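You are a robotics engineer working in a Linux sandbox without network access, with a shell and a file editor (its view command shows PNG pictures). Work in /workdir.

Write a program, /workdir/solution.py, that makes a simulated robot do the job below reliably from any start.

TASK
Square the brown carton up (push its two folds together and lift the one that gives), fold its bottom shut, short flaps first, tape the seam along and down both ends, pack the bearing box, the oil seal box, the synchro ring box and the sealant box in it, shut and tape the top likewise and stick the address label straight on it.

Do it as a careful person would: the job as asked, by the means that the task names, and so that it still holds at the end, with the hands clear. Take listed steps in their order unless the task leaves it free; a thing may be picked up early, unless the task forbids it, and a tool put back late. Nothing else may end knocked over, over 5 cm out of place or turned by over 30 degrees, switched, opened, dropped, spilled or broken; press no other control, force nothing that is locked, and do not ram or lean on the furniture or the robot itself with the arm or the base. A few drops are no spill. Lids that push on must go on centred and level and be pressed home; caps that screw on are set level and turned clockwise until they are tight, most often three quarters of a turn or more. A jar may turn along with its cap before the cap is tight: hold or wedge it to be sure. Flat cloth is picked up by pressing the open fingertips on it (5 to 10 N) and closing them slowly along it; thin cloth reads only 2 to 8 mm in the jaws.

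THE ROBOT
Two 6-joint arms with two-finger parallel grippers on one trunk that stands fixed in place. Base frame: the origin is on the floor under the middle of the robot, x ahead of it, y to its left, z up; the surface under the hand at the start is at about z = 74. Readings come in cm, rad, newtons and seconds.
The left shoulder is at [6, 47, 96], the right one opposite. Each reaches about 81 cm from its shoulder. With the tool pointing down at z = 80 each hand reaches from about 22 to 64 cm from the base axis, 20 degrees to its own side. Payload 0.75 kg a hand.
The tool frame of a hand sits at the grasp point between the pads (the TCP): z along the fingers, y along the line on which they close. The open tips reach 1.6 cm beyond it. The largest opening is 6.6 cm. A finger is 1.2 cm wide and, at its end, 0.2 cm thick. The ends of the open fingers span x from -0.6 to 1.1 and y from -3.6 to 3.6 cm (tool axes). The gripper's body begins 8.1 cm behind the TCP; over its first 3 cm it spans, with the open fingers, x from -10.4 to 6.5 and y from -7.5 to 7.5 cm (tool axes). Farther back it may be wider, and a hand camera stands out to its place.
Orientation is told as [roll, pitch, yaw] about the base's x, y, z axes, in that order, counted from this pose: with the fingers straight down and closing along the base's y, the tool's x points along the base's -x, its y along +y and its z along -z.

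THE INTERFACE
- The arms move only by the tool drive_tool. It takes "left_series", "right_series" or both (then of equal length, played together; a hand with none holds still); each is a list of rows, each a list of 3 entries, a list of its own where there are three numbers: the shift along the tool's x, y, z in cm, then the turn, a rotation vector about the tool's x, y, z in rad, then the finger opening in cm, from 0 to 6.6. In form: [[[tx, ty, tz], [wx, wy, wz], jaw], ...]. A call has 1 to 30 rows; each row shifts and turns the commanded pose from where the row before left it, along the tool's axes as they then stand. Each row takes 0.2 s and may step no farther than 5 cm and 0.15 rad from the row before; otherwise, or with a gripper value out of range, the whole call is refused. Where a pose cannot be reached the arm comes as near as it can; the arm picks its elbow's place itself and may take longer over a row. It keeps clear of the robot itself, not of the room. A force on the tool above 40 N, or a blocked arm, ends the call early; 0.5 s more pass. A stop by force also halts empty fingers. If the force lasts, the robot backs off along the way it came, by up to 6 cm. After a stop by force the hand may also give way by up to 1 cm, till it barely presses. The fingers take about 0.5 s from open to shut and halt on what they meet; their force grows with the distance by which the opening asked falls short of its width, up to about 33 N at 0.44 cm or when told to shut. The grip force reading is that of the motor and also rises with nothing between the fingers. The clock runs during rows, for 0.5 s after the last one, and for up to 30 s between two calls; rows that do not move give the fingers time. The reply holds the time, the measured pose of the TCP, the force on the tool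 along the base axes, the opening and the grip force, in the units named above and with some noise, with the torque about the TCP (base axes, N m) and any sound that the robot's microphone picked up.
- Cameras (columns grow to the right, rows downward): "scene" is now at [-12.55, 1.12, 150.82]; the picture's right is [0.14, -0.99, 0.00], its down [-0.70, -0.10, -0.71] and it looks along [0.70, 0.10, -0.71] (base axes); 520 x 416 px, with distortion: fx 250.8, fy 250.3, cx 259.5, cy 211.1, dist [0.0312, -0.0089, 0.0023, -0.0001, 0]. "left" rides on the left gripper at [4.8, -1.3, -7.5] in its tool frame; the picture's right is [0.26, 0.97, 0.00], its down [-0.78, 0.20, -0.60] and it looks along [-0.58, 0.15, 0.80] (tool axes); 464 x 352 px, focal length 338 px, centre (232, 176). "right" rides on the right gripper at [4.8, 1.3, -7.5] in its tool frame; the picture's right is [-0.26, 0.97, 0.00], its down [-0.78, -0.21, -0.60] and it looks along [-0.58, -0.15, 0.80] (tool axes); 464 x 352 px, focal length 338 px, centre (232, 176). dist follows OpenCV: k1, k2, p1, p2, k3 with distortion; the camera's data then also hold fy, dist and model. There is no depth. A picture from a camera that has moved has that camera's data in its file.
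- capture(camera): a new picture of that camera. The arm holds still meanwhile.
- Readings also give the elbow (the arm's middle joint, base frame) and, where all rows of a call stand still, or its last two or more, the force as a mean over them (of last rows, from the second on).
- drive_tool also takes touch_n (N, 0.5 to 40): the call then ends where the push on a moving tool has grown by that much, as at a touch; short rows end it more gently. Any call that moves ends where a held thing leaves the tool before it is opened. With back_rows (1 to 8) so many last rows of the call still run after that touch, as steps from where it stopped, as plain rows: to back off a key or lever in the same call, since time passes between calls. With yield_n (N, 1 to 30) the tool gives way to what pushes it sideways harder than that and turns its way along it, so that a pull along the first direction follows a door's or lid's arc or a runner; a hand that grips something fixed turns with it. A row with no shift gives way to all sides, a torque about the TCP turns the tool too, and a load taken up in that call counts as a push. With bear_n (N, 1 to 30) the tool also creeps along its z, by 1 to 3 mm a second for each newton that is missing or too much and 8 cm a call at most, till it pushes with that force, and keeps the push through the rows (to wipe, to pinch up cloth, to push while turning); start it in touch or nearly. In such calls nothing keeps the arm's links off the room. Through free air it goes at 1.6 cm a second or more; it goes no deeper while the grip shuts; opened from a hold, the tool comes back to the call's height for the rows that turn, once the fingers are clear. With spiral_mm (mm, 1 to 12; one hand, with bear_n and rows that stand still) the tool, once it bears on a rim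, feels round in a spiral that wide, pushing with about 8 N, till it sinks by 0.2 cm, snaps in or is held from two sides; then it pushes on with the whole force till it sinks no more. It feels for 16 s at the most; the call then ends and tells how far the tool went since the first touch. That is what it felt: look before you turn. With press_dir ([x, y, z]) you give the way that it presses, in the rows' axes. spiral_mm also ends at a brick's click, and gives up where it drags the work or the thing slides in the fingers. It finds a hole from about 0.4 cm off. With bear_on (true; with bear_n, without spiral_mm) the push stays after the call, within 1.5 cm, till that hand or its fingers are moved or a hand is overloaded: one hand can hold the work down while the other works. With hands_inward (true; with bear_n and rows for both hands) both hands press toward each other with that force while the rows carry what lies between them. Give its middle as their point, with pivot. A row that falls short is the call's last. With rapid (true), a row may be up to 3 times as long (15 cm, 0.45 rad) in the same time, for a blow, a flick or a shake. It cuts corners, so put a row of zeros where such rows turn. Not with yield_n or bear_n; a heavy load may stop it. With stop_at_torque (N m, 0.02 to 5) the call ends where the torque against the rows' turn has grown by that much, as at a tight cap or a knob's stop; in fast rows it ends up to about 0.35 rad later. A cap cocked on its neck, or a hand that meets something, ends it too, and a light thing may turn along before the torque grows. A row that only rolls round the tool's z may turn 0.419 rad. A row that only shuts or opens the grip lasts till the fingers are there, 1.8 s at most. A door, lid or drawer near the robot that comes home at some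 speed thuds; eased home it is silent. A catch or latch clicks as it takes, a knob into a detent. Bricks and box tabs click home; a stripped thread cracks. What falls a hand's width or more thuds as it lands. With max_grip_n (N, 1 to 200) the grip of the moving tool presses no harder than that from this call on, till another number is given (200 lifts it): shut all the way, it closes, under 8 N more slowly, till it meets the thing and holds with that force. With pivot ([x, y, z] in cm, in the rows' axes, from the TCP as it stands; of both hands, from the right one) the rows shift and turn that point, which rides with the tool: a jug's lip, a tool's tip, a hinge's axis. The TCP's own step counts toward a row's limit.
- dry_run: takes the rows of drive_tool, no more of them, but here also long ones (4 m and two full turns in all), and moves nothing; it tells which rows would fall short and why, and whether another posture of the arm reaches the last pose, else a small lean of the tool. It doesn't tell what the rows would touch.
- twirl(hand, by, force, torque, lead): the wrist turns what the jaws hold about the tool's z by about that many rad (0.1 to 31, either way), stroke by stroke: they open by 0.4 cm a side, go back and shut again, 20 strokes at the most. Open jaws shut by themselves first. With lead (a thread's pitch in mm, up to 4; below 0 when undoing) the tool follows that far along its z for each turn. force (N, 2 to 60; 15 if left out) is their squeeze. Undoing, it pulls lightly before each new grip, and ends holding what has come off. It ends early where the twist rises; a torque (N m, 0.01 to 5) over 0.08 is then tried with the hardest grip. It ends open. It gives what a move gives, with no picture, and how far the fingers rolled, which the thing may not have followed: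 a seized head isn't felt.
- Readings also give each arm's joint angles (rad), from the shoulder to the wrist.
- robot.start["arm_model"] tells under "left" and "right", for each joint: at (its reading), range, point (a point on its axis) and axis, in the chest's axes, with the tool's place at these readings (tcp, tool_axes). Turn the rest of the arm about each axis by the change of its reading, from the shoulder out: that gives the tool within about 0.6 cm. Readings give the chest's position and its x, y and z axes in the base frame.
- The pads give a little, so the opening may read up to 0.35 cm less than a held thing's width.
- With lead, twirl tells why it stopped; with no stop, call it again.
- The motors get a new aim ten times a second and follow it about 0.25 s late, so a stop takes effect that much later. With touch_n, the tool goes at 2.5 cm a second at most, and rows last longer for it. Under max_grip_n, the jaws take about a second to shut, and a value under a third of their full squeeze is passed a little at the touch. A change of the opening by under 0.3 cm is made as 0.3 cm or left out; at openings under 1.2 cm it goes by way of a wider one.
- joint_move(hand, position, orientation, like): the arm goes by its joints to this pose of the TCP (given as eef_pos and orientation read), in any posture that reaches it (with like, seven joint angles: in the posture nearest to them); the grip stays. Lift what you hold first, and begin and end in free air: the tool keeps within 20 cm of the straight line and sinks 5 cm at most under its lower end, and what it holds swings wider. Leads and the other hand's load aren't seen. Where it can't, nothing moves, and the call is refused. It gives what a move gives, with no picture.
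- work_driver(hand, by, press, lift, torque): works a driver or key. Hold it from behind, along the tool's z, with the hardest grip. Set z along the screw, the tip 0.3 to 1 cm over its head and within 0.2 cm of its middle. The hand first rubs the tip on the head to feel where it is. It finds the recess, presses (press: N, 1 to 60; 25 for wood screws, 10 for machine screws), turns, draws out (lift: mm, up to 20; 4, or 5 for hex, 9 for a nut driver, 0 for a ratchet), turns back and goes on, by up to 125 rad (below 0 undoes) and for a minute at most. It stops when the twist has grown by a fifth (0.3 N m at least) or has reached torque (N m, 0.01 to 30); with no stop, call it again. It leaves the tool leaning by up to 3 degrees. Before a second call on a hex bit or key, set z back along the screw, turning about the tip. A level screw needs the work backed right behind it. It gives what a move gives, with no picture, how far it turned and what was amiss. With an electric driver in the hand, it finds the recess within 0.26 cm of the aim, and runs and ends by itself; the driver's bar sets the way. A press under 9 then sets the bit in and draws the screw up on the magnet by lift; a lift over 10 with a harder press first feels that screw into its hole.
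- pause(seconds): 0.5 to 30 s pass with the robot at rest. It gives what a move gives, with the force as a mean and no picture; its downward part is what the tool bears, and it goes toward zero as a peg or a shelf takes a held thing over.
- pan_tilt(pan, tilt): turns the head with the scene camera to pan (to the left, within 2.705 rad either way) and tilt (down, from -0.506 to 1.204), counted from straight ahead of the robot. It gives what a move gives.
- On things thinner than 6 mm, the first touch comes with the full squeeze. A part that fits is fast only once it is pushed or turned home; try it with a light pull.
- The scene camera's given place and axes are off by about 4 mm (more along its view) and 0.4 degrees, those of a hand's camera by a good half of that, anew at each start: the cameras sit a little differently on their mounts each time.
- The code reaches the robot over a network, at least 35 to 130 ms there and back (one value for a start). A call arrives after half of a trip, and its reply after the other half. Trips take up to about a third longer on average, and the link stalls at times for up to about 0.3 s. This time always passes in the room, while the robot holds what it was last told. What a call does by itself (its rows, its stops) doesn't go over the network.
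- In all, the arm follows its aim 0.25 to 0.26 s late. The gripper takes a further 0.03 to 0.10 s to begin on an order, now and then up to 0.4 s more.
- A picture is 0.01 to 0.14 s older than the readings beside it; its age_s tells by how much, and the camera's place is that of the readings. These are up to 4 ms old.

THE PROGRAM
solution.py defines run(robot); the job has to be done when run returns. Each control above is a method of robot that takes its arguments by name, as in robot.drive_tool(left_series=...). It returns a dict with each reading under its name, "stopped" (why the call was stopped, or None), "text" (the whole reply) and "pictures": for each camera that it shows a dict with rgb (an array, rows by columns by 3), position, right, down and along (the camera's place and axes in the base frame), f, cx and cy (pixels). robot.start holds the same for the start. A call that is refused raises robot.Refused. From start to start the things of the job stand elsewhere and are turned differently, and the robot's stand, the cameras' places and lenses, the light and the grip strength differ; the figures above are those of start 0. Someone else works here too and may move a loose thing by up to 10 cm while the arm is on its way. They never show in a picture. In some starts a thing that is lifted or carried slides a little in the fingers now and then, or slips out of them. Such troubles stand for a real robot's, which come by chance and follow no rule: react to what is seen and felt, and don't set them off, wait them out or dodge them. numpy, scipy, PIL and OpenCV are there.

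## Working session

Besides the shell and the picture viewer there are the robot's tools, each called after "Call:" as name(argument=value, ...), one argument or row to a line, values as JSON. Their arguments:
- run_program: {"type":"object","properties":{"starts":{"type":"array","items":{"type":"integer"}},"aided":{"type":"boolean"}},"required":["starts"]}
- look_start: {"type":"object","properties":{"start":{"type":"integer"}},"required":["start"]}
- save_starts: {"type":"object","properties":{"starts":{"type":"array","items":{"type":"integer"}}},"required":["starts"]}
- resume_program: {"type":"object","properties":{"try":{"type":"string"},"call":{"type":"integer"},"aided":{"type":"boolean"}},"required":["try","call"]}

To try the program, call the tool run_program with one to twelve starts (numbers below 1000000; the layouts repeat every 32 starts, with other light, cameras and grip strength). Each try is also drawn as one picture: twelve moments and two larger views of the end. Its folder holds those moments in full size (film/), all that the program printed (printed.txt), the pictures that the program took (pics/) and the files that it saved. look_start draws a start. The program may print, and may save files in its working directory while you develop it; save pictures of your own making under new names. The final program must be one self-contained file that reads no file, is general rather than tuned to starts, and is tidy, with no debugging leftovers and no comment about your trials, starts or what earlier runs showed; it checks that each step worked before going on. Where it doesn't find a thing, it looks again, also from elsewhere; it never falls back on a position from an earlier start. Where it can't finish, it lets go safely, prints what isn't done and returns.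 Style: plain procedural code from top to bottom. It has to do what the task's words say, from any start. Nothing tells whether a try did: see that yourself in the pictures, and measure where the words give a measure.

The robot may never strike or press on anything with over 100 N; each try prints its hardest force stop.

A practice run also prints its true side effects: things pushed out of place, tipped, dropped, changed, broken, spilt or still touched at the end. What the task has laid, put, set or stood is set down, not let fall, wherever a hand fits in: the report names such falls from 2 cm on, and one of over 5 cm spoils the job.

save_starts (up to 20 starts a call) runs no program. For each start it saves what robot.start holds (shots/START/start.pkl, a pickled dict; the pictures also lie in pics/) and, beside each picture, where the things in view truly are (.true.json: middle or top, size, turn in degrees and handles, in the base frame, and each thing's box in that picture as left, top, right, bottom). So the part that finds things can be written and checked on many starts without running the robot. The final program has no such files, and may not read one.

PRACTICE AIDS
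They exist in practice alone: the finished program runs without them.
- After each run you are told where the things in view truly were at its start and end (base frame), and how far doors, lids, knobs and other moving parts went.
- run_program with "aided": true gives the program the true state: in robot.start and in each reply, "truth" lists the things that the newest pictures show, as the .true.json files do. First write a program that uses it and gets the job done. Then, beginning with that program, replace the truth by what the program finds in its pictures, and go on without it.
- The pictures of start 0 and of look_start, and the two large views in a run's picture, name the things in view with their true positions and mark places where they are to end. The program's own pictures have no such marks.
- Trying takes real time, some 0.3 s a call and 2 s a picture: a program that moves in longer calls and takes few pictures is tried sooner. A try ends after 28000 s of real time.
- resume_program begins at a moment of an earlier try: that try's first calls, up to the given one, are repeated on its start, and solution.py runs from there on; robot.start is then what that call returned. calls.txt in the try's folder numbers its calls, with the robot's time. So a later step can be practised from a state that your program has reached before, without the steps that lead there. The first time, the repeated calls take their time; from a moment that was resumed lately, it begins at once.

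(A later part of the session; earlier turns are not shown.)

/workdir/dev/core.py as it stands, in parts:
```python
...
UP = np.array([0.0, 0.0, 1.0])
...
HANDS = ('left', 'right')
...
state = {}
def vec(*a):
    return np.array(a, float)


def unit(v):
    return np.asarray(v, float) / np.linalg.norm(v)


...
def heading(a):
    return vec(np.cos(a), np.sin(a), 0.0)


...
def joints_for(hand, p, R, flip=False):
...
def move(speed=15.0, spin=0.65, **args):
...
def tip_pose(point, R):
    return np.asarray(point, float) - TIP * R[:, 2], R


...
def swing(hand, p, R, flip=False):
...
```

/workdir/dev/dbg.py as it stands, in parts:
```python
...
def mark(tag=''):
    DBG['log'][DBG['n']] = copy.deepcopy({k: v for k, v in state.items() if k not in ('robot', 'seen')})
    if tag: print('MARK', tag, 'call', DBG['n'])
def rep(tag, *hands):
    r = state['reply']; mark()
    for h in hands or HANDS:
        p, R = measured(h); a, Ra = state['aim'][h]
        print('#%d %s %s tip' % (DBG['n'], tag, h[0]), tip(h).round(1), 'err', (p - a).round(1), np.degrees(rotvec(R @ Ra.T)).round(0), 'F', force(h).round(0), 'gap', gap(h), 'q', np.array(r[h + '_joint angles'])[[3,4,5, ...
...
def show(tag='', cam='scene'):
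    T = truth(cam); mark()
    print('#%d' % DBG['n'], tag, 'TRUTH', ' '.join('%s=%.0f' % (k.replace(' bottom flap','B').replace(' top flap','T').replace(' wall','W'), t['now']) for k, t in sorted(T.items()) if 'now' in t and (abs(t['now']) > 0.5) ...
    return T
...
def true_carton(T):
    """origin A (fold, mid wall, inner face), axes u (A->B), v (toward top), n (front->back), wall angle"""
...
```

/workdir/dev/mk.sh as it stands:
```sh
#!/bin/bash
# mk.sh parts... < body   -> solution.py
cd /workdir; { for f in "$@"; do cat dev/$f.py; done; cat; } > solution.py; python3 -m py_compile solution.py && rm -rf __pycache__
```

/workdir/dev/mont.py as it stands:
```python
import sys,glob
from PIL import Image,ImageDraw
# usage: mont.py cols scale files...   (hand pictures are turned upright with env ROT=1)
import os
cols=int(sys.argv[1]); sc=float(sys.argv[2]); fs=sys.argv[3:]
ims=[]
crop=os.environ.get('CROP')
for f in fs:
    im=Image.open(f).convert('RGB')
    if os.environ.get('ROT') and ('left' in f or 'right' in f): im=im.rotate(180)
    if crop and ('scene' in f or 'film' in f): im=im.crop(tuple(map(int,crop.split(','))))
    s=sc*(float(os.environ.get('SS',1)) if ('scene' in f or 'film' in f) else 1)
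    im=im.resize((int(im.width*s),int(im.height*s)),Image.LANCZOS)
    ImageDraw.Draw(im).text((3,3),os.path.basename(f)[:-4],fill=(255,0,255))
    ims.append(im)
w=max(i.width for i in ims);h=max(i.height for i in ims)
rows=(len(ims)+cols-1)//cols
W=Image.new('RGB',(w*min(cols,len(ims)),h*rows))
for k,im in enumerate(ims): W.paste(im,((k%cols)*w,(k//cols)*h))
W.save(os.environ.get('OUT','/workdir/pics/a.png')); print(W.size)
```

```bash
cd /workdir; for r in 004_start0 005_start15 006_start15; do echo == $r; cut -c1-220 runs/$r/printed.txt | head -70; done
```

```text
== 004_start0
right to [ 35. -45. 105.] got [ 35.07 -44.87 104.93] rot err [ 0.69  0.51 -0.12] None [4.2, -0.6, -1.1] []
right to [ 35.07 -44.87 109.93] got [ 34.94 -44.95 109.78] rot err [0.   0.   0.11] None [-5.2, -0.6, -5.6] []
right to [ 51.   -45.06 102.93] got [ 48.36 -44.94 104.11] rot err [-0.28 -5.9  -2.36] None [-16.2, 0.0, -5.8] []
right to [ 51.   -45.06  97.93] got [ 49.88 -44.99  99.98] rot err [ 0.11 -2.29 -0.94] None [-16.5, 0.1, -4.1] []
[{'name': 'red tape gun', 'centre': [50.2, -44.9, 76.9], 'size': [30.7, 12.5, 5.8], 'yaw': -4.0, 'tilt': 0, 'foot_top_z': [74.0, 79.8], 'handles': [[40.8, -46.0, 76.9]]}]
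right to [ 49.88 -44.99 104.98] got [ 49.92 -45.   100.02] rot err [ 0.02 -0.06  0.  ] None [-15.3, -0.6, -4.5] []
right to [ 54.78 -45.06  91.95] got [ 52.24 -45.09  95.94] rot err [ 0.15 -2.04 -0.43] None [-21.8, -0.6, -4.7] []
right to [ 54.78 -45.06  86.95] got [ 55.25 -45.14  86.29] rot err [-0.13 -1.11  0.09] None [-26.2, -0.6, -5.8] []
[{'name': 'red tape gun', 'centre': [50.2, -44.9, 76.9], 'size': [30.7, 12.5, 5.8], 'yaw': -4.0, 'tilt': 0, 'foot_top_z': [74.0, 79.8], 'handles': [[40.8, -46.0, 76.9]]}]
right to [ 55.25 -45.14  91.29] got [ 55.7  -45.13  86.9 ] rot err [ 0.05 -1.66 -0.03] None [-15.4, -0.2, -9.9] []
right to [ 59.13 -45.06  89.81] got [ 55.72 -45.13  86.69] rot err [-0.06  3.21  0.06] None [0.7, -0.8, -9.3] []
right to [ 59.13 -45.06  84.81] got [ 55.69 -45.12  86.68] rot err [-0.06  3.21  0.06] None [-21.1, -0.6, -8.6] []
[{'name': 'red tape gun', 'centre': [50.2, -44.9, 76.9], 'size': [30.7, 12.5, 5.8], 'yaw': -4.0, 'tilt': 0, 'foot_top_z': [74.0, 79.8], 'handles': [[40.8, -46.0, 76.9]]}]
right to [ 55.69 -45.12  91.68] got [ 55.92 -45.09  87.02] rot err [ 0.08 -0.94 -0.06] None [-22.4, 0.1, -12.2] []
right to [ 45.36 -45.06  89.59] got [ 44.75 -45.13  91.05] rot err [-0.09  3.49 -0.13] None [10.9, 1.0, -1.1] []
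right to [ 45.36 -45.06  84.59] got [ 45.17 -45.06  85.65] rot err [-0.24 -1.2   0.04] None [2.3, 0.1, 2.7] []
[{'name': 'red tape gun', 'centre': [50.2, -44.9, 76.9], 'size': [30.7, 12.5, 5.8], 'yaw': -4.0, 'tilt': 0, 'foot_top_z': [74.0, 79.8], 'handles': [[40.8, -46.0, 76.9]]}]
right to [ 45.17 -45.06  90.65] got [ 44.51 -45.09  89.26] rot err [ 0.    1.97 -0.09] None [0.1, 0.1, -4.6] []
right to [ 46.31 -53.52  92.41] got [ 46.66 -53.49  92.83] rot err [ 0.26 -0.3  -0.01] None [10.3, -1.9, -0.4] []
right to [ 46.31 -53.52  87.41] got [ 46.62 -53.53  88.37] rot err [-0.19 -1.65 -0.02] None [1.9, -0.2, 4.3] []
[{'name': 'red tape gun', 'centre': [50.2, -44.9, 76.9], 'size': [30.7, 12.5, 5.8], 'yaw': -4.0, 'tilt': 0, 'foot_top_z': [74.0, 79.8], 'handles': [[40.8, -46.0, 76.9]]}]
right to [ 46.62 -53.53  93.37] got [ 46.21 -53.38  91.78] rot err [0.52 1.63 0.22] None [-0.3, 0.0, -4.7] []
right to [ 56.65 -51.22  88.11] got [ 56.71 -51.45  89.31] rot err [-0.28 -1.11 -0.52] None [-10.5, 1.2, -0.5] []
right to [ 56.65 -51.22  83.11] got [ 57.06 -51.52  83.72] rot err [-0.38 -0.53  0.41] None [1.5, 0.0, 3.4] []
[{'name': 'red tape gun', 'centre': [50.2, -44.9, 76.9], 'size': [30.7, 12.5, 5.8], 'yaw': -4.0, 'tilt': 0, 'foot_top_z': [74.0, 79.8], 'handles': [[40.8, -46.0, 76.9]]}]
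right to [ 57.06 -51.52  88.72] got [ 56.58 -51.33  86.83] rot err [ 0.5   2.06 -0.03] None [-0.4, 0.0, -4.9] []
right to [ 47.12 -51.98  87.41] got [ 47.39 -51.78  87.92] rot err [-0.08 -0.87 -0.15] None [10.0, -2.4, -1.6] []
right to [ 47.12 -51.98  82.41] got [ 47.39 -52.    83.56] rot err [-0.36 -1.1   0.61] None [1.6, -0.5, 3.9] []
[{'name': 'red tape gun', 'centre': [50.2, -44.9, 76.9], 'size': [30.7, 12.5, 5.8], 'yaw': -4.0, 'tilt': 0, 'foot_top_z': [74.0, 79.8], 'handles': [[40.8, -46.0, 76.9]]}]
right to [ 47.39 -52.    88.56] got [ 46.9  -51.94  87.05] rot err [ 0.62  1.63 -0.16] None [-0.5, 1.3, -5.0] []
right to [ 46.22 -36.55  92.41] got [ 46.32 -36.84  93.36] rot err [-0.49 -1.23 -0.05] None [-8.7, -2.8, -1.8] []
right to [ 46.22 -36.55  87.41] got [ 46.66 -36.54  88.01] rot err [-0.08 -0.68 -0.23] None [1.5, 0.1, 3.0] []
[{'name': 'red tape gun', 'centre': [50.2, -44.9, 76.9], 'size': [30.7, 12.5, 5.8], 'yaw': -4.0, 'tilt': 0, 'foot_top_z': [74.0, 79.8], 'handles': [[40.8, -46.0, 76.9]]}]
right to [ 46.66 -36.54  93.01] got [ 46.14 -36.64  91.46] rot err [-0.66  1.78 -0.08] None [0.8, 0.6, -5.6] []
right to [ 56.53 -38.82  88.11] got [ 56.67 -38.55  89.27] rot err [ 0.45 -0.94  0.37] None [-10.9, -2.6, -0.4] []
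right to [ 56.53 -38.82  83.11] got [ 57.03 -38.58  83.6 ] rot err [ 0.59 -0.55 -0.17] None [2.3, 0.9, 4.5] []
[{'name': 'red tape gun', 'centre': [50.2, -44.9, 76.9], 'size': [30.7, 12.5, 5.8], 'yaw': -4.0, 'tilt': 0, 'foot_top_z': [74.0, 79.8], 'handles': [[40.8, -46.0, 76.9]]}]
right to [ 57.03 -38.58  88.6 ] got [ 56.49 -38.8   86.49] rot err [-0.74  2.   -0.24] None [0.6, -0.2, -6.1] []
right to [ 45.93 -39.1   88.11] got [ 46.39 -39.18  88.68] rot err [ 0.14 -0.79 -0.41] None [9.4, 2.8, -1.8] []
right to [ 45.93 -39.1   83.11] got [ 46.13 -39.05  84.33] rot err [ 0.35 -1.44  0.53] None [1.7, 0.9, 2.6] []
[{'name': 'red tape gun', 'centre': [50.2, -44.9, 76.9], 'size': [30.7, 12.5, 5.8], 'yaw': -4.0, 'tilt': 0, 'foot_top_z': [74.0, 79.8], 'handles': [[40.8, -46.0, 76.9]]}]
left to [ 41.64  30.16 106.26] got [ 41.58  30.27 105.73] rot err [ 0.29  0.69 -0.06] None [-1.8, 0.8, -4.7] []
left to [60.35 18.1  98.74] got [ 52.05  23.78 102.91] rot err [ -2.15 -17.95  13.85] None [-18.7, 7.7, -16.9] []
left to [60.35 18.1  93.74] got [ 54.35  22.53 102.94] rot err [ -6.38 -24.28  14.99] stopped in row 2 (left hand): the arm was blocked; the commanded pose is now the measured one [-14.1, 5.8, -13.1] []
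left to [ 54.35  22.53 107.94] got [ 54.    22.63 100.38] rot err [1.89 4.46 0.17] stopped in row 2 (left hand): the force on the tool passed its limit at 40 N (the readings are from after the stop); the commanded pose i
left to [59.66 26.27 91.8 ] got [60.14 26.1  93.08] rot err [-0.39 -2.12  0.26] None [8.5, -1.3, 2.2] []
left to [59.66 26.27 86.8 ] got [59.61 26.02 87.58] rot err [-0.63 -0.83 -0.29] None [-1.7, 0.4, 2.7] []
left to [59.61 26.02 92.58] got [59.24 26.1  90.28] rot err [ 0.24  2.31 -0.14] None [1.5, -1.2, -5.8] []
left to [51.31 19.93 91.2 ] got [51.78 19.82 91.87] rot err [ 0.37 -1.06  0.16] None [8.4, -5.8, -2.6] []
left to [51.31 19.93 86.2 ] got [51.49 19.81 87.65] rot err [-0.7  -1.33  0.09] None [1.1, -1.3, 3.2] []
== 005_start15
above l t=3 tip [42.2 10.6 90.1] err [-0.3  0.1  0.1] [ 0. -0. -0.] F [-8.  4.  1.] gap 5.0 q [ 0.4  1.6  0.6  0.9 -1.3] 
above r t=3 tip [ 42.5 -30.4  90.1] err [-0.   0.   0.1] [ 1. -0. -0.] F [-3. -0.  1.] gap 5.0 q [ 0.2  1.9  0.4  1.  -1.5] 
low l t=5 tip [42.7 10.2 76.5] err [ 0.1 -0.3  0.5] [-0. -0. -0.] F [ 1. -1.  3.] gap 5.0 q [ 0.7  1.7  0.8  0.6 -1.6] 
low r t=5 tip [ 42.7 -30.1  76.5] err [0.2 0.3 0.5] [ 1. -0. -0.] F [2. 1. 3.] gap 5.0 q [ 0.5  2.   0.6  0.7 -1.8] 
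z75.0 l t=6 tip [42.6 10.3 75.5] err [ 0.1 -0.2  0.5] [-0. -0. -0.] F [-0.  0.  3.] gap 5.0 q [ 0.7  1.7  0.9  0.6 -1.6] 
z75.0 r t=6 tip [ 42.6 -30.1  75.4] err [0.1 0.3 0.4] [ 1. -0. -0.] F [-1. -1.  3.] gap 5.0 q [ 0.5  2.   0.6  0.6 -1.8] 
z74.5 l t=7 tip [42.5 10.3 74.8] err [ 0.  -0.2  0.3] [-0. -0. -0.] F [-3.  2.  4.] gap 5.0 q [ 0.7  1.7  0.9  0.6 -1.7] 
z74.5 r t=7 tip [ 42.5 -29.9  75. ] err [0.  0.5 0.5] [ 1. -0.  0.] F [-4. -1.  6.] gap 5.0 q [ 0.5  2.   0.6  0.6 -1.8] 
z74.0 l t=7 tip [42.6 10.2 74.7] err [ 0.1 -0.3  0.6] [-0. -1. -1.] F [-4.  3.  8.] gap 5.0 q [ 0.7  1.7  0.9  0.6 -1.7] 
z74.0 r t=7 tip [ 42.4 -29.7  74.5] err [-0.1  0.8  0.5] [ 1. -0.  1.] F [-3. -1.  8.] gap 5.0 q [ 0.5  2.   0.6  0.6 -1.9] 
z73.5 l t=8 tip [42.6 10.  74.4] err [ 0.1 -0.5  0.9] [-1. -1. -1.] F [-5.  2.  9.] gap 4.97 q [ 0.7  1.7  0.9  0.6 -1.7] 
z73.5 r t=8 tip [ 42.6 -29.6  74.4] err [0.  0.9 0.9] [ 1. -1.  1.] F [-7. -2. 16.] gap 4.93 q [ 0.5  2.   0.6  0.6 -1.9] 
z73.0 l t=9 tip [42.6  9.8 74.2] err [ 0.1 -0.7  1.2] [-1. -2. -2.] F [-5.  1. 11.] gap 5.0 q [ 0.7  1.7  0.9  0.6 -1.7] 
z73.0 r t=9 tip [ 42.7 -29.5  74.3] err [0.2 1.  1.3] [ 1. -2.  1.] F [-11.  -2.  22.] gap 4.93 q [ 0.5  2.   0.7  0.6 -1.9] 
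touch l t=11 tip [43.   8.5 74. ] err [0.5 0.5 0.2] [-0. -0.  1.] F [-8.  7.  4.] gap 5.0 q [ 0.8  1.6  0.8  0.6 -1.6] 
touch r t=11 tip [ 42.7 -28.7  74.2] err [ 0.2 -0.7  0.4] [ 1. -0. -2.] F [-7. -8.  6.] gap 4.97 q [ 0.5  2.   0.6  0.6 -1.8] 
 TRUTH {'right wall': 2.0, 'left wall': 2.0, 'leftT': 0.0, 'rightT': -0.0, 'back wall': 178.0, 'rightB': -0.0, 'leftB': 0.0} [('inside', [38.1, -2.3, 81.8], -90.0, None), ('brown carton', [42.6, -2.3, 74.2], -90.0, 0)]
push l t=12 tip [43.3  8.4 74. ] err [0.8 0.9 0.2] [ 0. -0.  0.] F [-10.  14.  10.] gap 5.04 q [ 0.8  1.6  0.8  0.6 -1.6] 
push r t=12 tip [ 42.9 -28.7  74.2] err [ 0.4 -1.7  0. ] [ 0. -0. -1.] F [ -7. -10.   2.] gap 5.0 q [ 0.5  2.   0.6  0.6 -1.8] 
 TRUTH {'right wall': 2.0, 'left wall': 2.0, 'leftT': 0.0, 'rightT': -0.0, 'back wall': 178.0, 'rightB': -0.0, 'leftB': 0.0} [('inside', [38.3, -2.3, 81.8], -91.0, None), ('brown carton', [42.7, -2.4, 74.2], -91.0, 0)]
a10 l t=14 tip [43.3  8.4 74. ] err [0.8 0.9 0.2] [ 0. -0.  0.] F [-8. 12.  9.] gap 5.0 q [ 0.8  1.6  0.8  0.6 -1.6] 
a10 r t=14 tip [ 42.6 -28.6  76. ] err [ 0.1 -1.4 -0.8] [-0.  1. -1.] F [ 4. -5. -8.] gap 5.0 q [ 0.5  2.   0.6  0.7 -1.7] 
 TRUTH {'right wall': 2.0, 'left wall': 2.0, 'leftT': 0.0, 'rightT': -0.0, 'back wall': 178.0, 'rightB': -0.0, 'leftB': 0.0} [('inside', [38.4, -2.0, 82.3], -91.0, None), ('brown carton', [42.8, -2.4, 74.7], -91.0, 3)]
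a20 l t=15 tip [43.4  8.4 74. ] err [0.9 0.9 0.2] [ 0. -0.  0.] F [-8. 13.  9.] gap 5.04 q [ 0.8  1.6  0.8  0.6 -1.6] 
a20 r t=15 tip [ 42.6 -28.5  78.1] err [ 0.1 -1.8 -1.1] [-0.  1. -1.] F [-0. -8. -6.] gap 5.0 q [ 0.4  2.   0.5  0.7 -1.6] 
 TRUTH {'left wall': 2.0, 'right wall': 2.0, 'leftT': 0.0, 'rightT': -0.0, 'back wall': 178.0, 'rightB': -0.0, 'leftB': 0.0} [('inside', [38.4, -1.5, 83.0], -91.0, None), ('brown carton', [42.9, -2.3, 75.3], -91.0, 6)]
a35 l t=16 tip [43.4  8.5 74. ] err [0.9 1.  0.2] [ 0. -0.  0.] F [-8. 13. 11.] gap 5.04 q [ 0.8  1.6  0.8  0.6 -1.6] 
a35 r t=16 tip [ 43.1 -27.9  81.4] err [ 0.6 -2.9 -1.1] [-1.  1. -2.] F [ -1. -13.  -5.] gap 5.0 q [ 0.4  1.9  0.5  0.8 -1.5] 
 TRUTH {'left wall': 2.0, 'right wall': 2.0, 'leftT': 0.0, 'rightT': -0.0, 'back wall': 178.0, 'rightB': -0.0, 'leftB': 0.0} [('inside', [38.5, -0.7, 83.8], -91.0, None), ('brown carton', [42.9, -2.2, 76.3], -91.0, 11)]
a55 l t=18 tip [43.9  9.  74. ] err [1.4 1.5 0.2] [ 0. -1.  1.] F [-6. 14. 11.] gap 5.04 q [ 0.8  1.6  0.8  0.6 -1.6] 
a55 r t=18 tip [ 44.6 -26.3  85. ] err [ 2.1 -4.8 -0.8] [-2. -0. -3.] F [ -0. -21.   0.] gap 5.0 q [ 0.3  1.8  0.4  0.9 -1.4] 
 TRUTH {'left wall': 2.1, 'right wall': 2.0, 'leftT': 0.0, 'rightT': -0.0, 'back wall': 178.0, 'leftB': 0.0, 'rightB': -0.0, 'frontT': 0.0} [('inside', [39.0, 0.8, 84.6], -90.0, None), ('brown carton', [43.5, -1.4, 77.3]
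a75 l t=20 tip [44.3  9.5 74. ] err [1.8 2.  0.2] [ 0. -1.  1.] F [1. 0. 2.] gap 5.0 q [ 0.8  1.6  0.8  0.6 -1.6] stopped in row 5 (right hand): the arm was blocked (hand on something outside); the commanded pose is now 
a75 r t=20 tip [ 45.7 -25.5  86.6] err [0. 0. 0.] [0. 0. 0.] F [3. 0. 2.] gap 5.0 q [ 0.3  1.8  0.3  0.9 -1.4] stopped in row 5 (right hand): the arm was blocked (hand on something outside); the commanded pose is now the
 TRUTH {'left wall': 2.1, 'right wall': 2.1, 'leftT': 0.0, 'rightT': -0.0, 'back wall': 178.0, 'leftB': 0.0, 'rightB': -0.0, 'frontT': 0.0} [('inside', [39.6, 1.6, 85.0], -89.0, None), ('brown carton', [44.1, -0.8, 77.7]
a90 l t=23 tip [46.  11.4 74.1] err [3.4 3.9 0.3] [ 0. -2.  2.] F [-0.  1.  2.] gap 5.0 q [ 0.8  1.6  0.8  0.6 -1.6] stopped in row 12 (right hand): the arm was blocked (hand on something outside); the commanded pose is 
a90 r t=23 tip [ 47.2 -23.1  88. ] err [0. 0. 0.] [0. 0. 0.] F [4. 2. 2.] gap 5.0 q [ 0.4  1.6  0.3  1.  -1.2] stopped in row 12 (right hand): the arm was blocked (hand on something outside); the commanded pose is now th
 TRUTH {'left wall': 4.1, 'right wall': 4.1, 'leftT': 0.0, 'rightT': -0.0, 'back wall': 175.9, 'leftB': 0.0, 'rightB': -0.0, 'frontT': 0.0} [('inside', [41.2, 3.7, 85.1], -90.0, None), ('brown carton', [45.7, 1.1, 77.9],
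a105 l t=26 tip [46.7 12.3 74.2] err [4.1 4.7 0.4] [ 1. -3.  2.] F [0. 5. 3.] gap 4.97 q [ 0.8  1.6  0.8  0.6 -1.7] 
a105 r t=26 tip [ 44.2 -11.6  89.1] err [ 1.6 -1.7  1.2] [ 1. -2. -2.] F [ -7. -13.  10.] gap 4.97 q [ 0.5  1.5  0.3  1.  -1. ] 
 TRUTH {'left wall': 84.8, 'right wall': 84.8, 'leftT': 0.0, 'leftB': 0.0, 'rightB': -0.0, 'back wall': 95.2, 'rightT': -0.0, 'backB': 0.0} [('inside', [41.6, 0.8, 81.8], -91.0, None), ('brown carton', [46.0, 0.7, 74.2],
a120 l t=28 tip [47.4 12.7 74.6] err [4.8 5.2 0.8] [ 0. -2.  4.] F [1. 8. 7.] gap 4.97 q [ 0.7  1.6  0.8  0.6 -1.6] 
a120 r t=28 tip [44.3 -7.4 89. ] err [ 1.7 -1.   2.4] [ 2. -2. -3.] F [-3. -9. 19.] gap 4.97 q [ 0.5  1.4  0.3  1.  -1. ] 
 TRUTH {'left wall': 100.8, 'leftT': 0.0, 'right wall': 100.8, 'rightB': -0.0, 'leftB': 0.0, 'back wall': 79.2, 'rightT': -0.0, 'backB': 0.0} [('inside', [41.6, 0.9, 81.8], -92.0, None), ('brown carton', [46.1, 0.7, 74.2
== 006_start15
#3 touch l tip [42.7  7.6 74.1] err [1.2 1.6 0.3] [ 0. -0.  0.] F [-11.  17.  12.] gap 5.08 q [ 1.6  0.8  0.6 -1.6] 
#3 touch r tip [ 42.6 -29.2  74.2] err [ 0.6 -0.7  0.4] [ 1. -1. -0.] F [-0. -7.  8.] gap 5.0 q [ 2.   0.6  0.6 -1.8] 
#4 shift l tip [44.1  5.6 74.1] err [2.5 2.5 0.3] [ 0. -1.  2.] F [-8. 18. 11.] gap 5.0 q [ 1.5  0.8  0.6 -1.4] 
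#4 shift r tip [ 43.  -31.4  74.2] err [ 1.  -0.4  0.4] [ 1. -1. -1.] F [ 6. -3.  6.] gap 5.0 q [ 2.   0.7  0.6 -1.9] 
#5 lifted l tip [43.5  4.8 74.1] err [2.  1.8 0.3] [ 0. -1.  2.] F [-4. 12.  8.] gap 5.0 q [ 1.5  0.8  0.6 -1.4] 
#5 lifted r tip [ 42.2 -29.7  87.1] err [ 0.2 -1.2 -0.9] [ 0.  1. -2.] F [ 0. -5. -4.] gap 5.0 q [ 1.9  0.4  0.9 -1.5] 
#6  TRUTH backW=178 leftW=2 [([39.1, -2.4, 85.2], -92.0, None), ([43.5, -5.3, 78.0], -92.0, 21)]
#7 sq1 l tip [43.5  4.8 74.1] err [2.4 2.3 0.3] [ 0. -1.  2.] F [-4. 15. 10.] gap 5.0 q [ 1.5  0.8  0.6 -1.4] 
#7 sq1 r tip [ 42.2 -29.5  87.5] err [ 0.6 -2.1 -0.5] [-0.  1. -3.] F [  2. -10.  -1.] gap 5.0 q [ 1.9  0.4  0.9 -1.5] 
#8  TRUTH backW=178 leftW=2 [([39.1, -2.3, 85.3], -92.0, None), ([43.5, -5.3, 78.2], -92.0, 21)]
#9 sq2 l tip [43.5  4.8 74.1] err [2.9 2.8 0.3] [ 0. -1.  2.] F [-4. 18. 12.] gap 5.0 q [ 1.5  0.7  0.6 -1.4] 
#9 sq2 r tip [ 42.4 -29.4  87.7] err [ 1.3 -3.1 -0.3] [-0.  0. -3.] F [  5. -14.   2.] gap 5.0 q [ 1.9  0.4  0.9 -1.5] 
#10  TRUTH backW=178 leftW=2 [([39.2, -2.3, 85.3], -92.0, None), ([43.5, -5.3, 78.2], -92.0, 22)]
#11 sq3 l tip [43.6  4.8 74.1] err [3.4 3.3 0.3] [ 1. -1.  2.] F [-4. 20. 14.] gap 5.04 q [ 1.5  0.7  0.6 -1.4] 
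#11 sq3 r tip [ 42.5 -29.3  87.8] err [ 1.8 -4.1 -0.2] [-1. -0. -3.] F [  5. -18.   5.] gap 5.0 q [ 1.9  0.4  0.9 -1.5] 
#12  TRUTH backW=178 leftW=2 [([39.2, -2.2, 85.4], -92.0, None), ([43.6, -5.3, 78.3], -92.0, 22)]
#13 sq4 l tip [43.6  4.8 74.1] err [3.9 3.8 0.3] [ 1. -1.  3.] F [-4. 24. 17.] gap 5.04 q [ 1.5  0.7  0.6 -1.4] 
#13 sq4 r tip [ 42.6 -29.3  87.7] err [ 2.3 -5.2 -0.3] [-2. -1. -3.] F [  6. -26.   8.] gap 5.0 q [ 1.9  0.4  0.9 -1.4] 
#14  TRUTH backW=178 leftW=2 [([39.3, -2.2, 85.4], -92.0, None), ([43.6, -5.3, 78.2], -92.0, 22)]
#15 sq5 l tip [43.6  4.8 74.1] err [0. 0. 0.] [0. 0. 0.] F [-1. -0.  4.] gap 5.04 q [ 1.5  0.7  0.6 -1.4] stopped in row 1 (right hand): the arm was blocked (hand on something outside); the commanded pose i
#15 sq5 r tip [ 42.6 -29.4  87.8] err [0. 0. 0.] [0. 0. 0.] F [ 1. -0. -0.] gap 5.0 q [ 1.9  0.4  0.9 -1.4] stopped in row 1 (right hand): the arm was blocked (hand on something outside); the commanded pose i
#16  TRUTH backW=178 leftW=2 [([39.3, -2.3, 85.4], -92.0, None), ([43.7, -5.3, 78.3], -92.0, 22)]
#17 sq6 l tip [43.8  4.8 74.2] err [0. 0. 0.] [0. 0. 0.] F [0. 1. 3.] gap 5.0 q [ 1.5  0.7  0.6 -1.4] stopped in row 11 (right hand): the arm was blocked (hand on something outside); the commanded pose 
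#17 sq6 r tip [ 42.8 -29.6  87.6] err [0. 0. 0.] [0. 0. 0.] F [-0. -1.  0.] gap 5.0 q [ 1.9  0.3  0.9 -1.4] stopped in row 11 (right hand): the arm was blocked (hand on something outside); the commanded pose 
#18  TRUTH backW=178 leftW=2 [([39.5, -2.4, 85.3], -92.0, None), ([43.8, -5.3, 78.2], -92.0, 22)]
#19 90 l tip [46.1  8.1 74.2] err [0. 0. 0.] [0. 0. 0.] F [-2.  3.  4.] gap 5.0 q [ 1.6  1.3  0.6 -2. ] stopped in row 10 (right hand): the arm was blocked (hand on something outside); the commanded pose 
#19 90 r tip [ 45.9 -26.   87.8] err [0. 0. 0.] [0. 0. 0.] F [ 8.  3. -0.] gap 5.0 q [ 1.7  0.3  0.9 -1.3] stopped in row 10 (right hand): the arm was blocked (hand on something outside); the commanded pose 
#20  TRUTH backW=178 leftW=2 [([42.3, 1.1, 85.4], -91.0, None), ([46.7, -1.9, 78.3], -91.0, 22)]
#21 rel r tip [ 44.2 -25.6  88.1] err [ 1.6 -2.4  0.1] [-1. -1. -4.] F [ 9. -7.  4.] gap 5.0 q [ 1.8  0.4  0.9 -1.3] 
#22  TRUTH backW=178 leftW=2 [([42.0, 1.5, 85.4], -94.0, None), ([46.2, -1.7, 78.4], -94.0, 23)]
#23 over l tip [48.6 11.  74.3] err [2.5 2.9 0.1] [ 1. -1.  2.] F [-1.  3.  2.] gap 5.0 q [ 1.6  1.2  0.6 -2. ] stopped in row 8 (right hand): the arm was blocked (hand on something outside); the commanded pose i
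#23 over r tip [ 45.9 -23.2  87.7] err [0. 0. 0.] [0. 0. 0.] F [ 8.  3. -1.] gap 5.0 q [ 1.7  0.3  0.9 -1.2] stopped in row 8 (right hand): the arm was blocked (hand on something outside); the commanded pose i
#24  TRUTH backW=178 leftW=2 [([44.3, 4.1, 85.3], -95.0, None), ([48.4, 0.8, 78.2], -95.0, 22)]
#25 rel r tip [ 42.9 -23.5  87.8] err [ 0.4 -0.2 -0.2] [ 0. -0. -1.] F [10.  4. -2.] gap 5.0 q [ 1.8  0.4  0.9 -1.4] 
#26  TRUTH backW=178 leftW=2 [([43.6, 4.3, 85.4], -100.0, None), ([47.5, 0.7, 78.3], -100.0, 22)]
#28 10s TRUTH backW=178 leftW=2 [([43.6, 4.3, 85.4], -101.0, None), ([47.4, 0.6, 78.3], -101.0, 22)]
```

```bash
cd /workdir; for r in 005_start15 006_start15; do echo == $r; sed -n '/^def main\|^def run/,$p' runs/$r/solution.py | tail -45; done
```

```text
== 005_start15
def run(robot):
    begin(robot)
    RL=tilted('left',-np.pi/2,0.55); RR=tilted('right',np.pi/2,0.35)
    x=42.5
    move(left=tip_pose([x,10.5,90],RL)+(5,), right=tip_pose([x,-30.5,90],RR)+(5,)); rep('above')
    move(left=tip_pose([x,10.5,76],RL), right=tip_pose([x,-30.5,76],RR)); rep('low')
    look('left'); look('right')
    for z in (75,74.5,74,73.5,73):
        move(left=tip_pose([x,10.5,z],RL), right=tip_pose([x,-30.5,z],RR)); rep('z%.1f'%z)
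    move(left=tip_pose([x,10.5,73.8],RL), right=tip_pose([x,-30.5,73.8],RR))
    move(left=tip_pose([x,8,73.8],RL), right=tip_pose([x,-28,73.8],RR),speed=4); rep('touch'); show()
    move(left=tip_pose([x,7.5,73.8],RL), right=tip_pose([x,-27,74.2],RR),speed=4); rep('push'); show()
    look('left'); look('right')
    for a in (10,20,35,55,75,90,105,120):
        t=np.radians(a)
        move(right=tip_pose([x,-13.5-14*np.cos(t),74.4+14*np.sin(t)],RR),speed=5); rep('a%d'%a); show()
== 006_start15
def run(robot):
    dev_begin(robot, *FROM)
    try: main(robot)
    finally: dev_end()
FROM = ()
def main(robot):
    RL=tilted('left',-np.pi/2,0.55); RR=tilted('right',np.pi/2,0.35)
    x=42.5
    move(left=tip_pose([x,10.5,90],RL)+(5,), right=tip_pose([x,-30.5,90],RR)+(5,))
    move(left=tip_pose([x,10.5,73.8],RL), right=tip_pose([x,-30.5,73.8],RR))
    move(left=tip_pose([x-1,6,73.8],RL), right=tip_pose([x-0.5,-28.5,73.8],RR),speed=4); rep('touch')
    move(left=tip_pose([x-1,3,73.8],RL), right=tip_pose([x-0.5,-31,73.8],RR),speed=4); rep('shift')
    move(right=[tip_pose([x-0.5,-31,78],RR),tip_pose([x-0.5,-29.5,84],RR),tip_pose([x-0.5,-28.5,88],RR)],speed=6); rep('lifted'); show()
    for k in range(1,7):
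        move(left=tip_pose([x-1-0.45*k,3-0.5*k,73.8],RL),right=tip_pose([x-0.5-0.45*k,-28.5+1.1*k,88],RR),speed=4); rep('sq%d'%k); T=show()
        if T['left wall']['now']>15: break
    y=tip('left')[1]
    RL2=tilted('left',-np.pi/2,0.8)
    move(left=tip_pose([x-0.5,y-0.5,74.0],RL2),right=tip_pose([x,y-22.5,88],RR),speed=6); rep('90'); show()
    move(right=tip_pose([x,y-28,88],RR),speed=6); rep('rel','right'); show()
    move(right=tip_pose([x,y-18,87.5],RR),speed=6); rep('over'); show()
    move(right=tip_pose([x,y-28,88],RR),speed=6); rep('rel','right'); show()
    state['robot'].pause(seconds=10); show('10s')
```

```bash
cd /workdir
ls runs/004_start0/pics | head -60; ls runs/019_start15/pics runs/025_start15/pics
```

```text
000_left.json
000_left.png
000_right.json
000_right.png
000_scene.json
000_scene.png
006_right.json
006_right.png
010_right.json
010_right.png
015_right.json
015_right.png
019_right.json
019_right.png
024_right.json
024_right.png
029_right.json
029_right.png
033_right.json
033_right.png
039_right.json
039_right.png
043_right.json
043_right.png
048_right.json
048_right.png
052_left.json
052_left.png
057_left.json
057_left.png
062_left.json
062_left.png
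runs/019_start15/pics:
070_scene.json
070_scene.png
071_scene.json
071_scene.png
075_scene.json
075_scene.png
077_scene.json
077_scene.png
079_scene.json
079_scene.png
081_scene.json
081_scene.png

runs/025_start15/pics:
025_scene.json
025_scene.png
026_scene.json
026_scene.png
030_scene.json
030_scene.png
032_left.json
032_left.png
038_left.json
038_left.png
039_scene.json
039_scene.png
041_left.json
041_left.png
042_scene.json
042_scene.png
044_left.json
044_left.png
045_scene.json
045_scene.png
047_left.json
047_left.png
048_scene.json
048_scene.png
050_left.json
050_left.png
051_scene.json
051_scene.png
```

```bash
cd /workdir; P=runs/004_start0/pics; ROT=1 python3 dev/mont.py 3 1.2 $P/010_right.png $P/019_right.png $P/029_right.png $P/039_right.png $P/043_right.png $P/048_right.png
```

```text
(1668, 844)
```

View /workdir/pics/a.png

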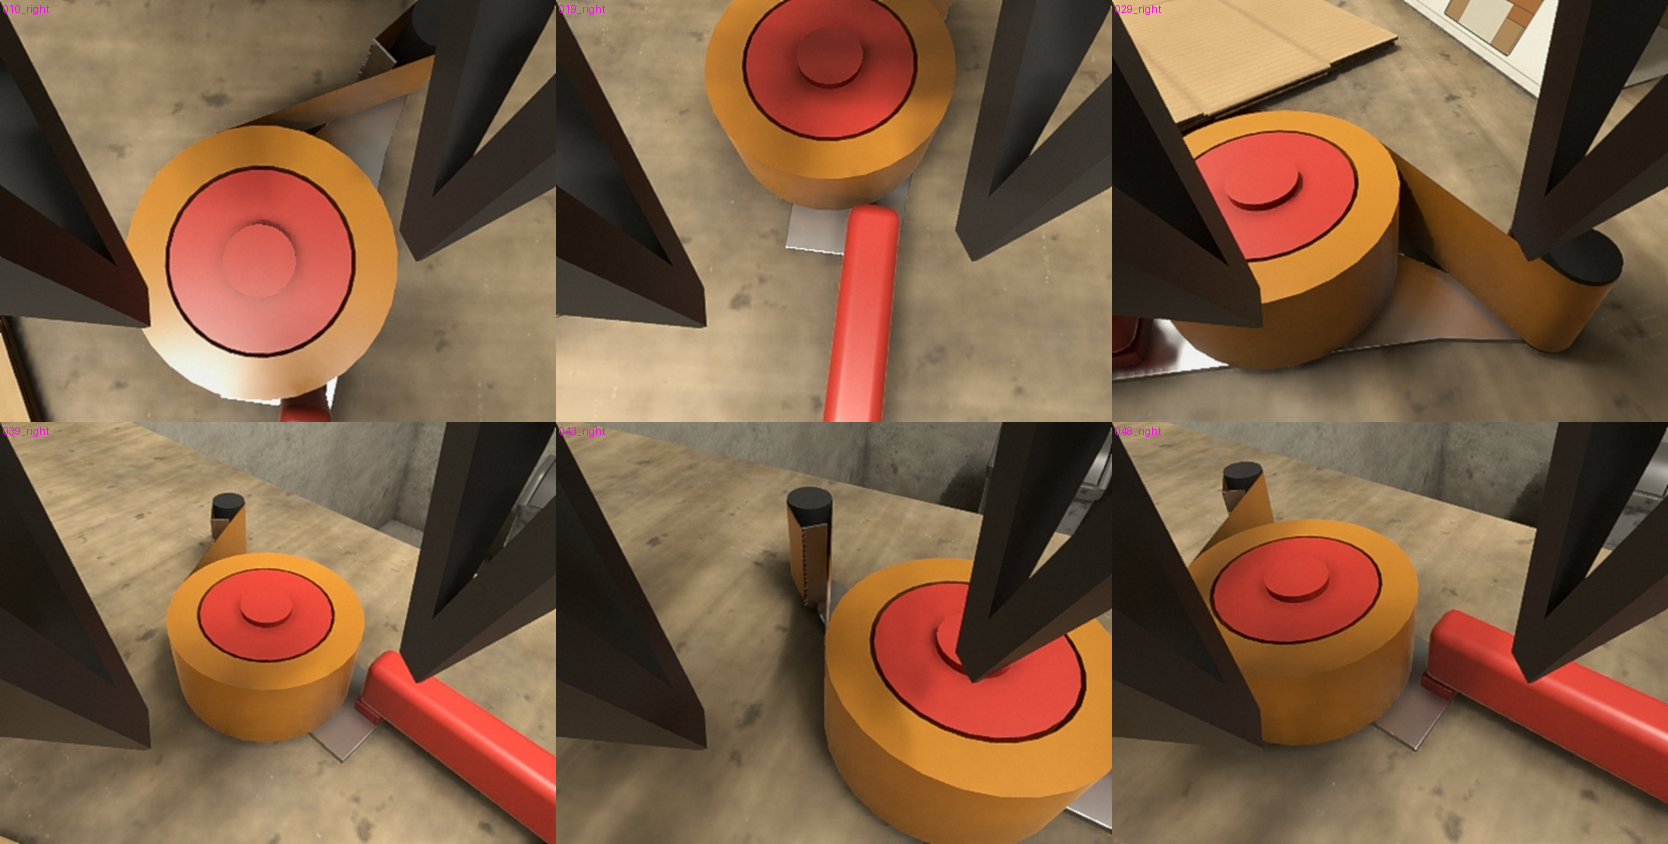

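```bash
cd /workdir; ls runs/018_start15/film; CROP=130,60,430,260 SS=2.5 python3 dev/mont.py 2 1 runs/018_start15/pics/000_scene.png $(ls runs/018_start15/pics/*scene.png | sed -n '3p;6p;$p')
```

```text
00_20s.png
01_30s.png
02_31s.png
03_37s.png
04_38s.png
05_41s.png
06_43s.png
07_45s.png
08_47s.png
09_49s.png
10_60s.png
11_60s.pngTraceback (most recent call last):
  File "/workdir/dev/mont.py", line 9, in <module>
    im=Image.open(f).convert('RGB')
       ~~~~~~~~~~^^^
    fp = builtins.open(filename, "rb")
FileNotFoundError: [Errno 2] No such file or directory: 'runs/018_start15/pics/000_scene.png'
```

View /workdir/pics/a.png

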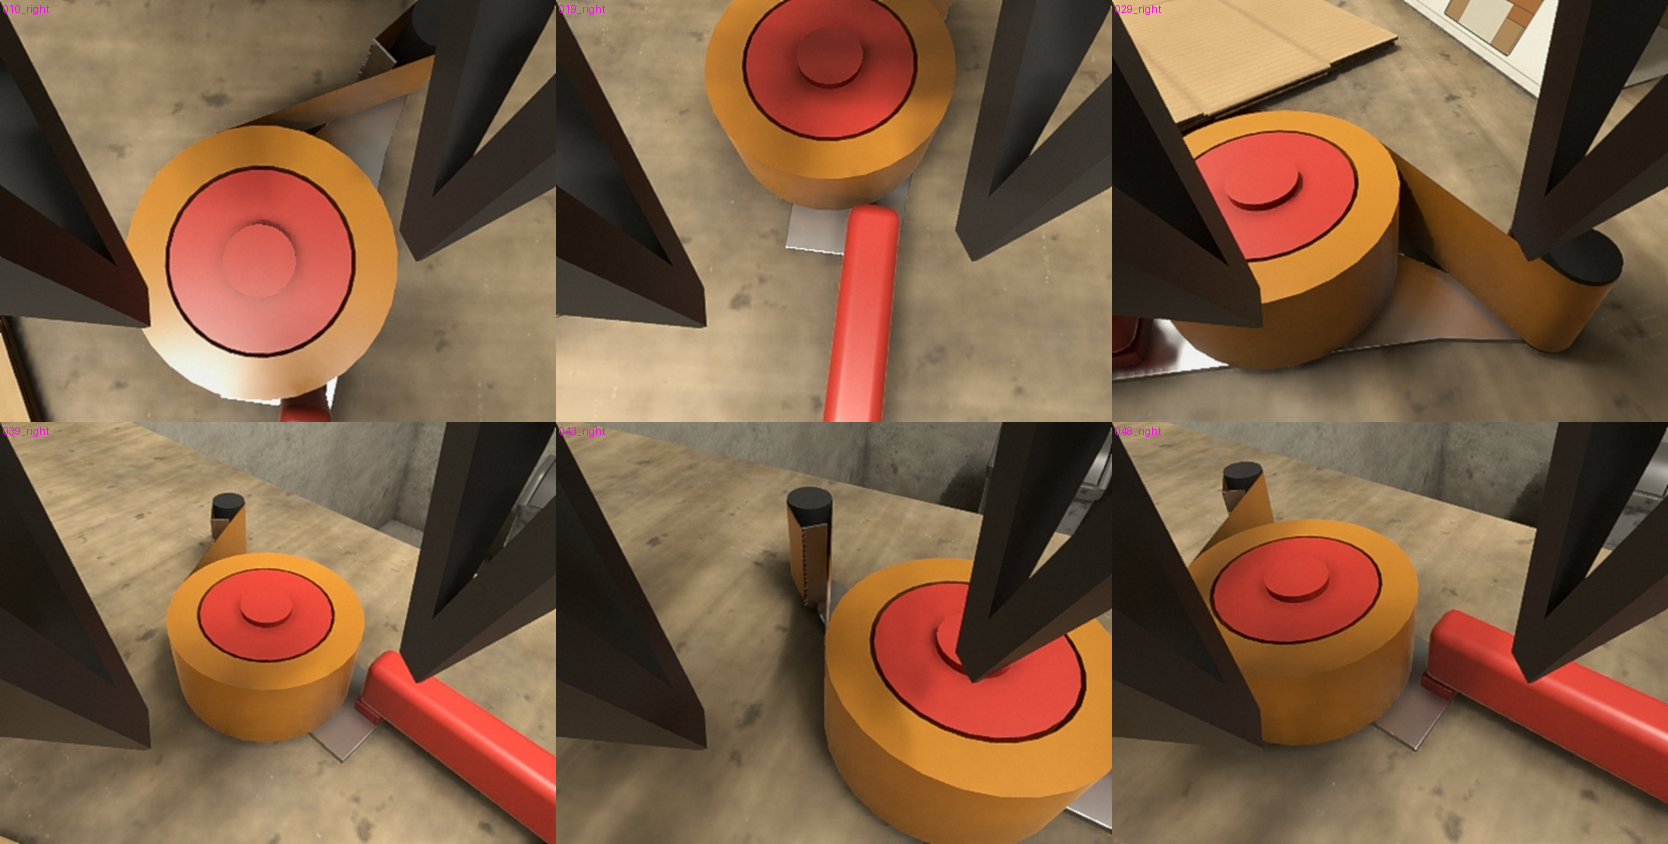

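```bash
cd /workdir; python3 -c "
from PIL import Image
print(Image.open('runs/018_start15/film/11_60s.png').size)"; python3 dev/mont.py 2 1.2 runs/018_start15/film/00_20s.png runs/018_start15/film/11_60s.png
```

```text
(640, 400)
(1536, 480)
```

View /workdir/pics/a.png

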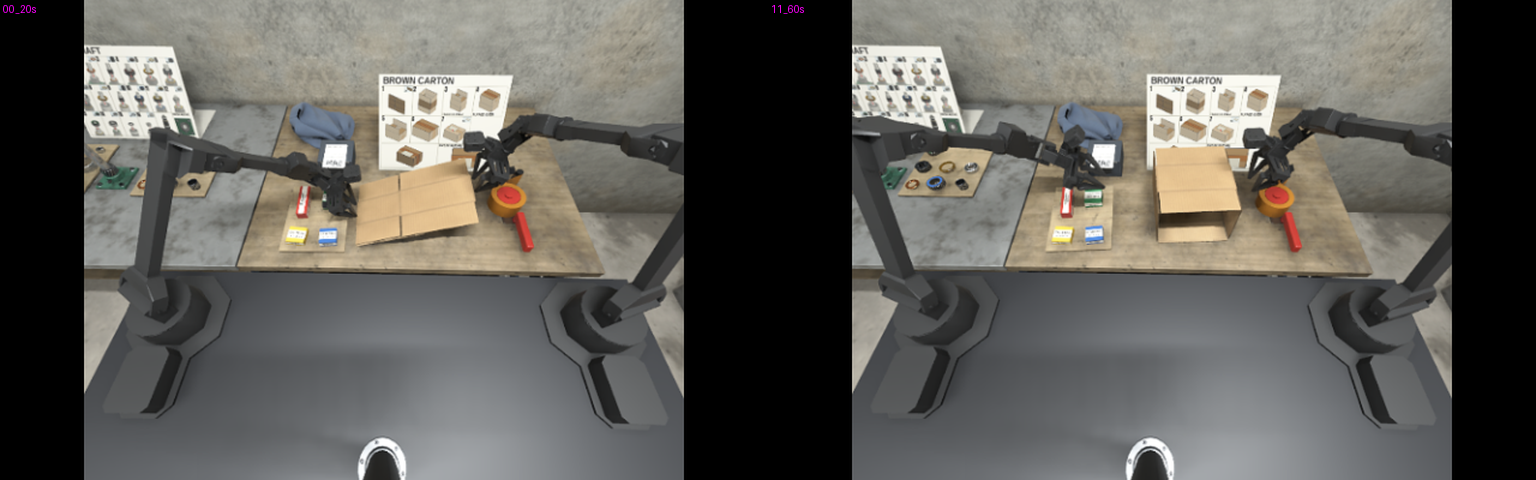

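```bash
cd /workdir
cat > /tmp/t1.py <<'EOF'
exec(open('/workdir/dev/core.py').read())
np.set_printoptions(precision=2, suppress=True, linewidth=190)
def clamp_pose(hand, c, u, d, cone, half):
    s = 1 if hand == 'left' else -1
    z = s * u * np.cos(cone) - d * np.sin(cone)
    x = -unit(d - z * (d @ z))
    return tip_pose(c - s * half * u, np.stack([x, np.cross(z, x), z], 1))
for cy in (-8,-25):
 for yaw in (-90,):
  for cone in (0.6,):
    u=heading(np.radians(yaw)); v=heading(np.radians(yaw+90))
    print('cy',cy,'yaw',yaw,'cone',cone)
    for a,z in ((-45,82),(-45,88),(0,90),(45,88),(45,82),(45,80)):
        d=UP*np.cos(np.radians(a))+v*np.sin(np.radians(a))
        print(a,z,*[joints_for(h,*clamp_pose(h,vec(42,cy,z),u,d,cone,11.3)) for h in HANDS])
EOF
python3 /tmp/t1.py
```

```text
cy -8 yaw -90 cone 0.6
-45 82 [-0.76  0.64  1.98 -2.6   0.68 -2.55 38.05] [ 0.35  0.51  2.32  2.24  0.95  2.53 29.59]
-45 88 [-0.76  0.47  2.   -2.48  0.56 -2.69 37.67] [ 0.35  0.3   2.34  2.11  0.84  2.73 29.11]
0 90 [-0.62  0.51  1.68 -1.3   0.77  1.87 44.76] [ 0.27  0.33  1.99  1.25  1.   -2.14 37.84]
45 88 [-0.53  0.82  1.3  -1.25  1.3   1.18 51.59] [ 0.22  0.65  1.63  1.11  1.47 -1.43 45.71]
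45 82 [-0.53  0.94  1.28 -1.28  1.27  1.28 51.86] [ 0.22  0.79  1.61  1.13  1.42 -1.54 46.02]
45 80 [-0.53  0.99  1.27 -1.29  1.26  1.31 52.11] [ 0.22  0.84  1.6   1.13  1.4  -1.57 46.29]
cy -25 yaw -90 cone 0.6
-45 82 [-1.    0.92  1.33 -2.75  0.28 -2.59 51.15] [-0.25  0.5   2.35  1.63  1.12  2.58 28.79]
-45 88 [-1.    0.79  1.34 -2.53  0.19 -2.82 50.87] [-0.25  0.29  2.37  1.54  1.12  2.8  28.3 ]
0 90 [-0.87  0.89  0.95 -0.96  0.71  1.27 56.32] [-0.2   0.31  2.01  1.    1.3  -2.31 37.22]
45 88 [-0.77  1.36  0.2  -1.14  1.29  0.55 61.89] [-0.16  0.64  1.65  0.86  1.7  -1.59 45.19]
45 82 [-0.77  1.46  0.2  -1.17  1.25  0.64 62.12] [-0.16  0.78  1.64  0.85  1.62 -1.69 45.51]
45 80 [-0.77  1.49  0.2  -1.18  1.24  0.67 62.32] [-0.16  0.83  1.62  0.85  1.59 -1.71 45.79]
```

```bash
cd /workdir; cat >> dev/dbg.py <<'EOF'
def clamp_pose(hand, c, u, d, cone, half):
    s = 1 if hand == 'left' else -1
    z = s * u * np.cos(cone) - d * np.sin(cone)
    x = -unit(d - z * (d @ z))
    return tip_pose(c - s * half * u, np.stack([x, np.cross(z, x), z], 1))
def true_box(T):
    o, R, th = true_carton(T)
    c = o + R @ vec(11 + 7.5 * np.cos(th), 0, 7.5 * np.sin(th))
    print('box c', c.round(1), 'u', R[:, 0].round(2), 'v', R[:, 1].round(2), 'th', np.degrees(th).round())
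    return c, R, th
EOF
dev/mk.sh core dbg <<'EOF'
def main(robot):
    state['jaw']={'left':5,'right':5}
    T=show(); c,R,th=true_box(T); u,v=R[:,0],R[:,1]
    def both(c,a,half):
        d=UP*np.cos(a)+v*np.sin(a)
        return {h:clamp_pose(h,c,u,d,0.6,half) for h in HANDS}
    move(**{h:(state['aim'][h][0]*[1,1,0]+[0,0,100],None,5.5) for h in HANDS})
    g=both(c+12*UP,-np.pi/4,17)
    for h in HANDS:
        print(swing(h,*g[h],flip=True), state['reply']['clock']); rep('swing',h)
    move(**both(c,-np.pi/4,15)); rep('beside'); show()
    move(**both(c,-np.pi/4,9.5),speed=4); rep('clamp'); true_box(show())
    c2=vec(42,-8,0)
    path=[both(c*[1,1,0]+90*UP,-np.pi/4,9.5)]+[both(c2+90.5*UP,a,9.5) for a in np.linspace(-np.pi/4,np.pi/4,7)]
    move(**{h:[p[h] for p in path[:5]] for h in HANDS},speed=8); rep('half'); true_box(show())
    move(**{h:[p[h] for p in path[5:]] for h in HANDS},speed=8); rep('turned'); true_box(show())
    move(**both(c2+86.3*UP,np.pi/4,9.5),speed=5); rep('down'); true_box(show())
    move(**both(c2+86.3*UP,np.pi/4,15),speed=5); rep('free'); true_box(show())
    mark('stood')
EOF
```

```text
(no output)
```

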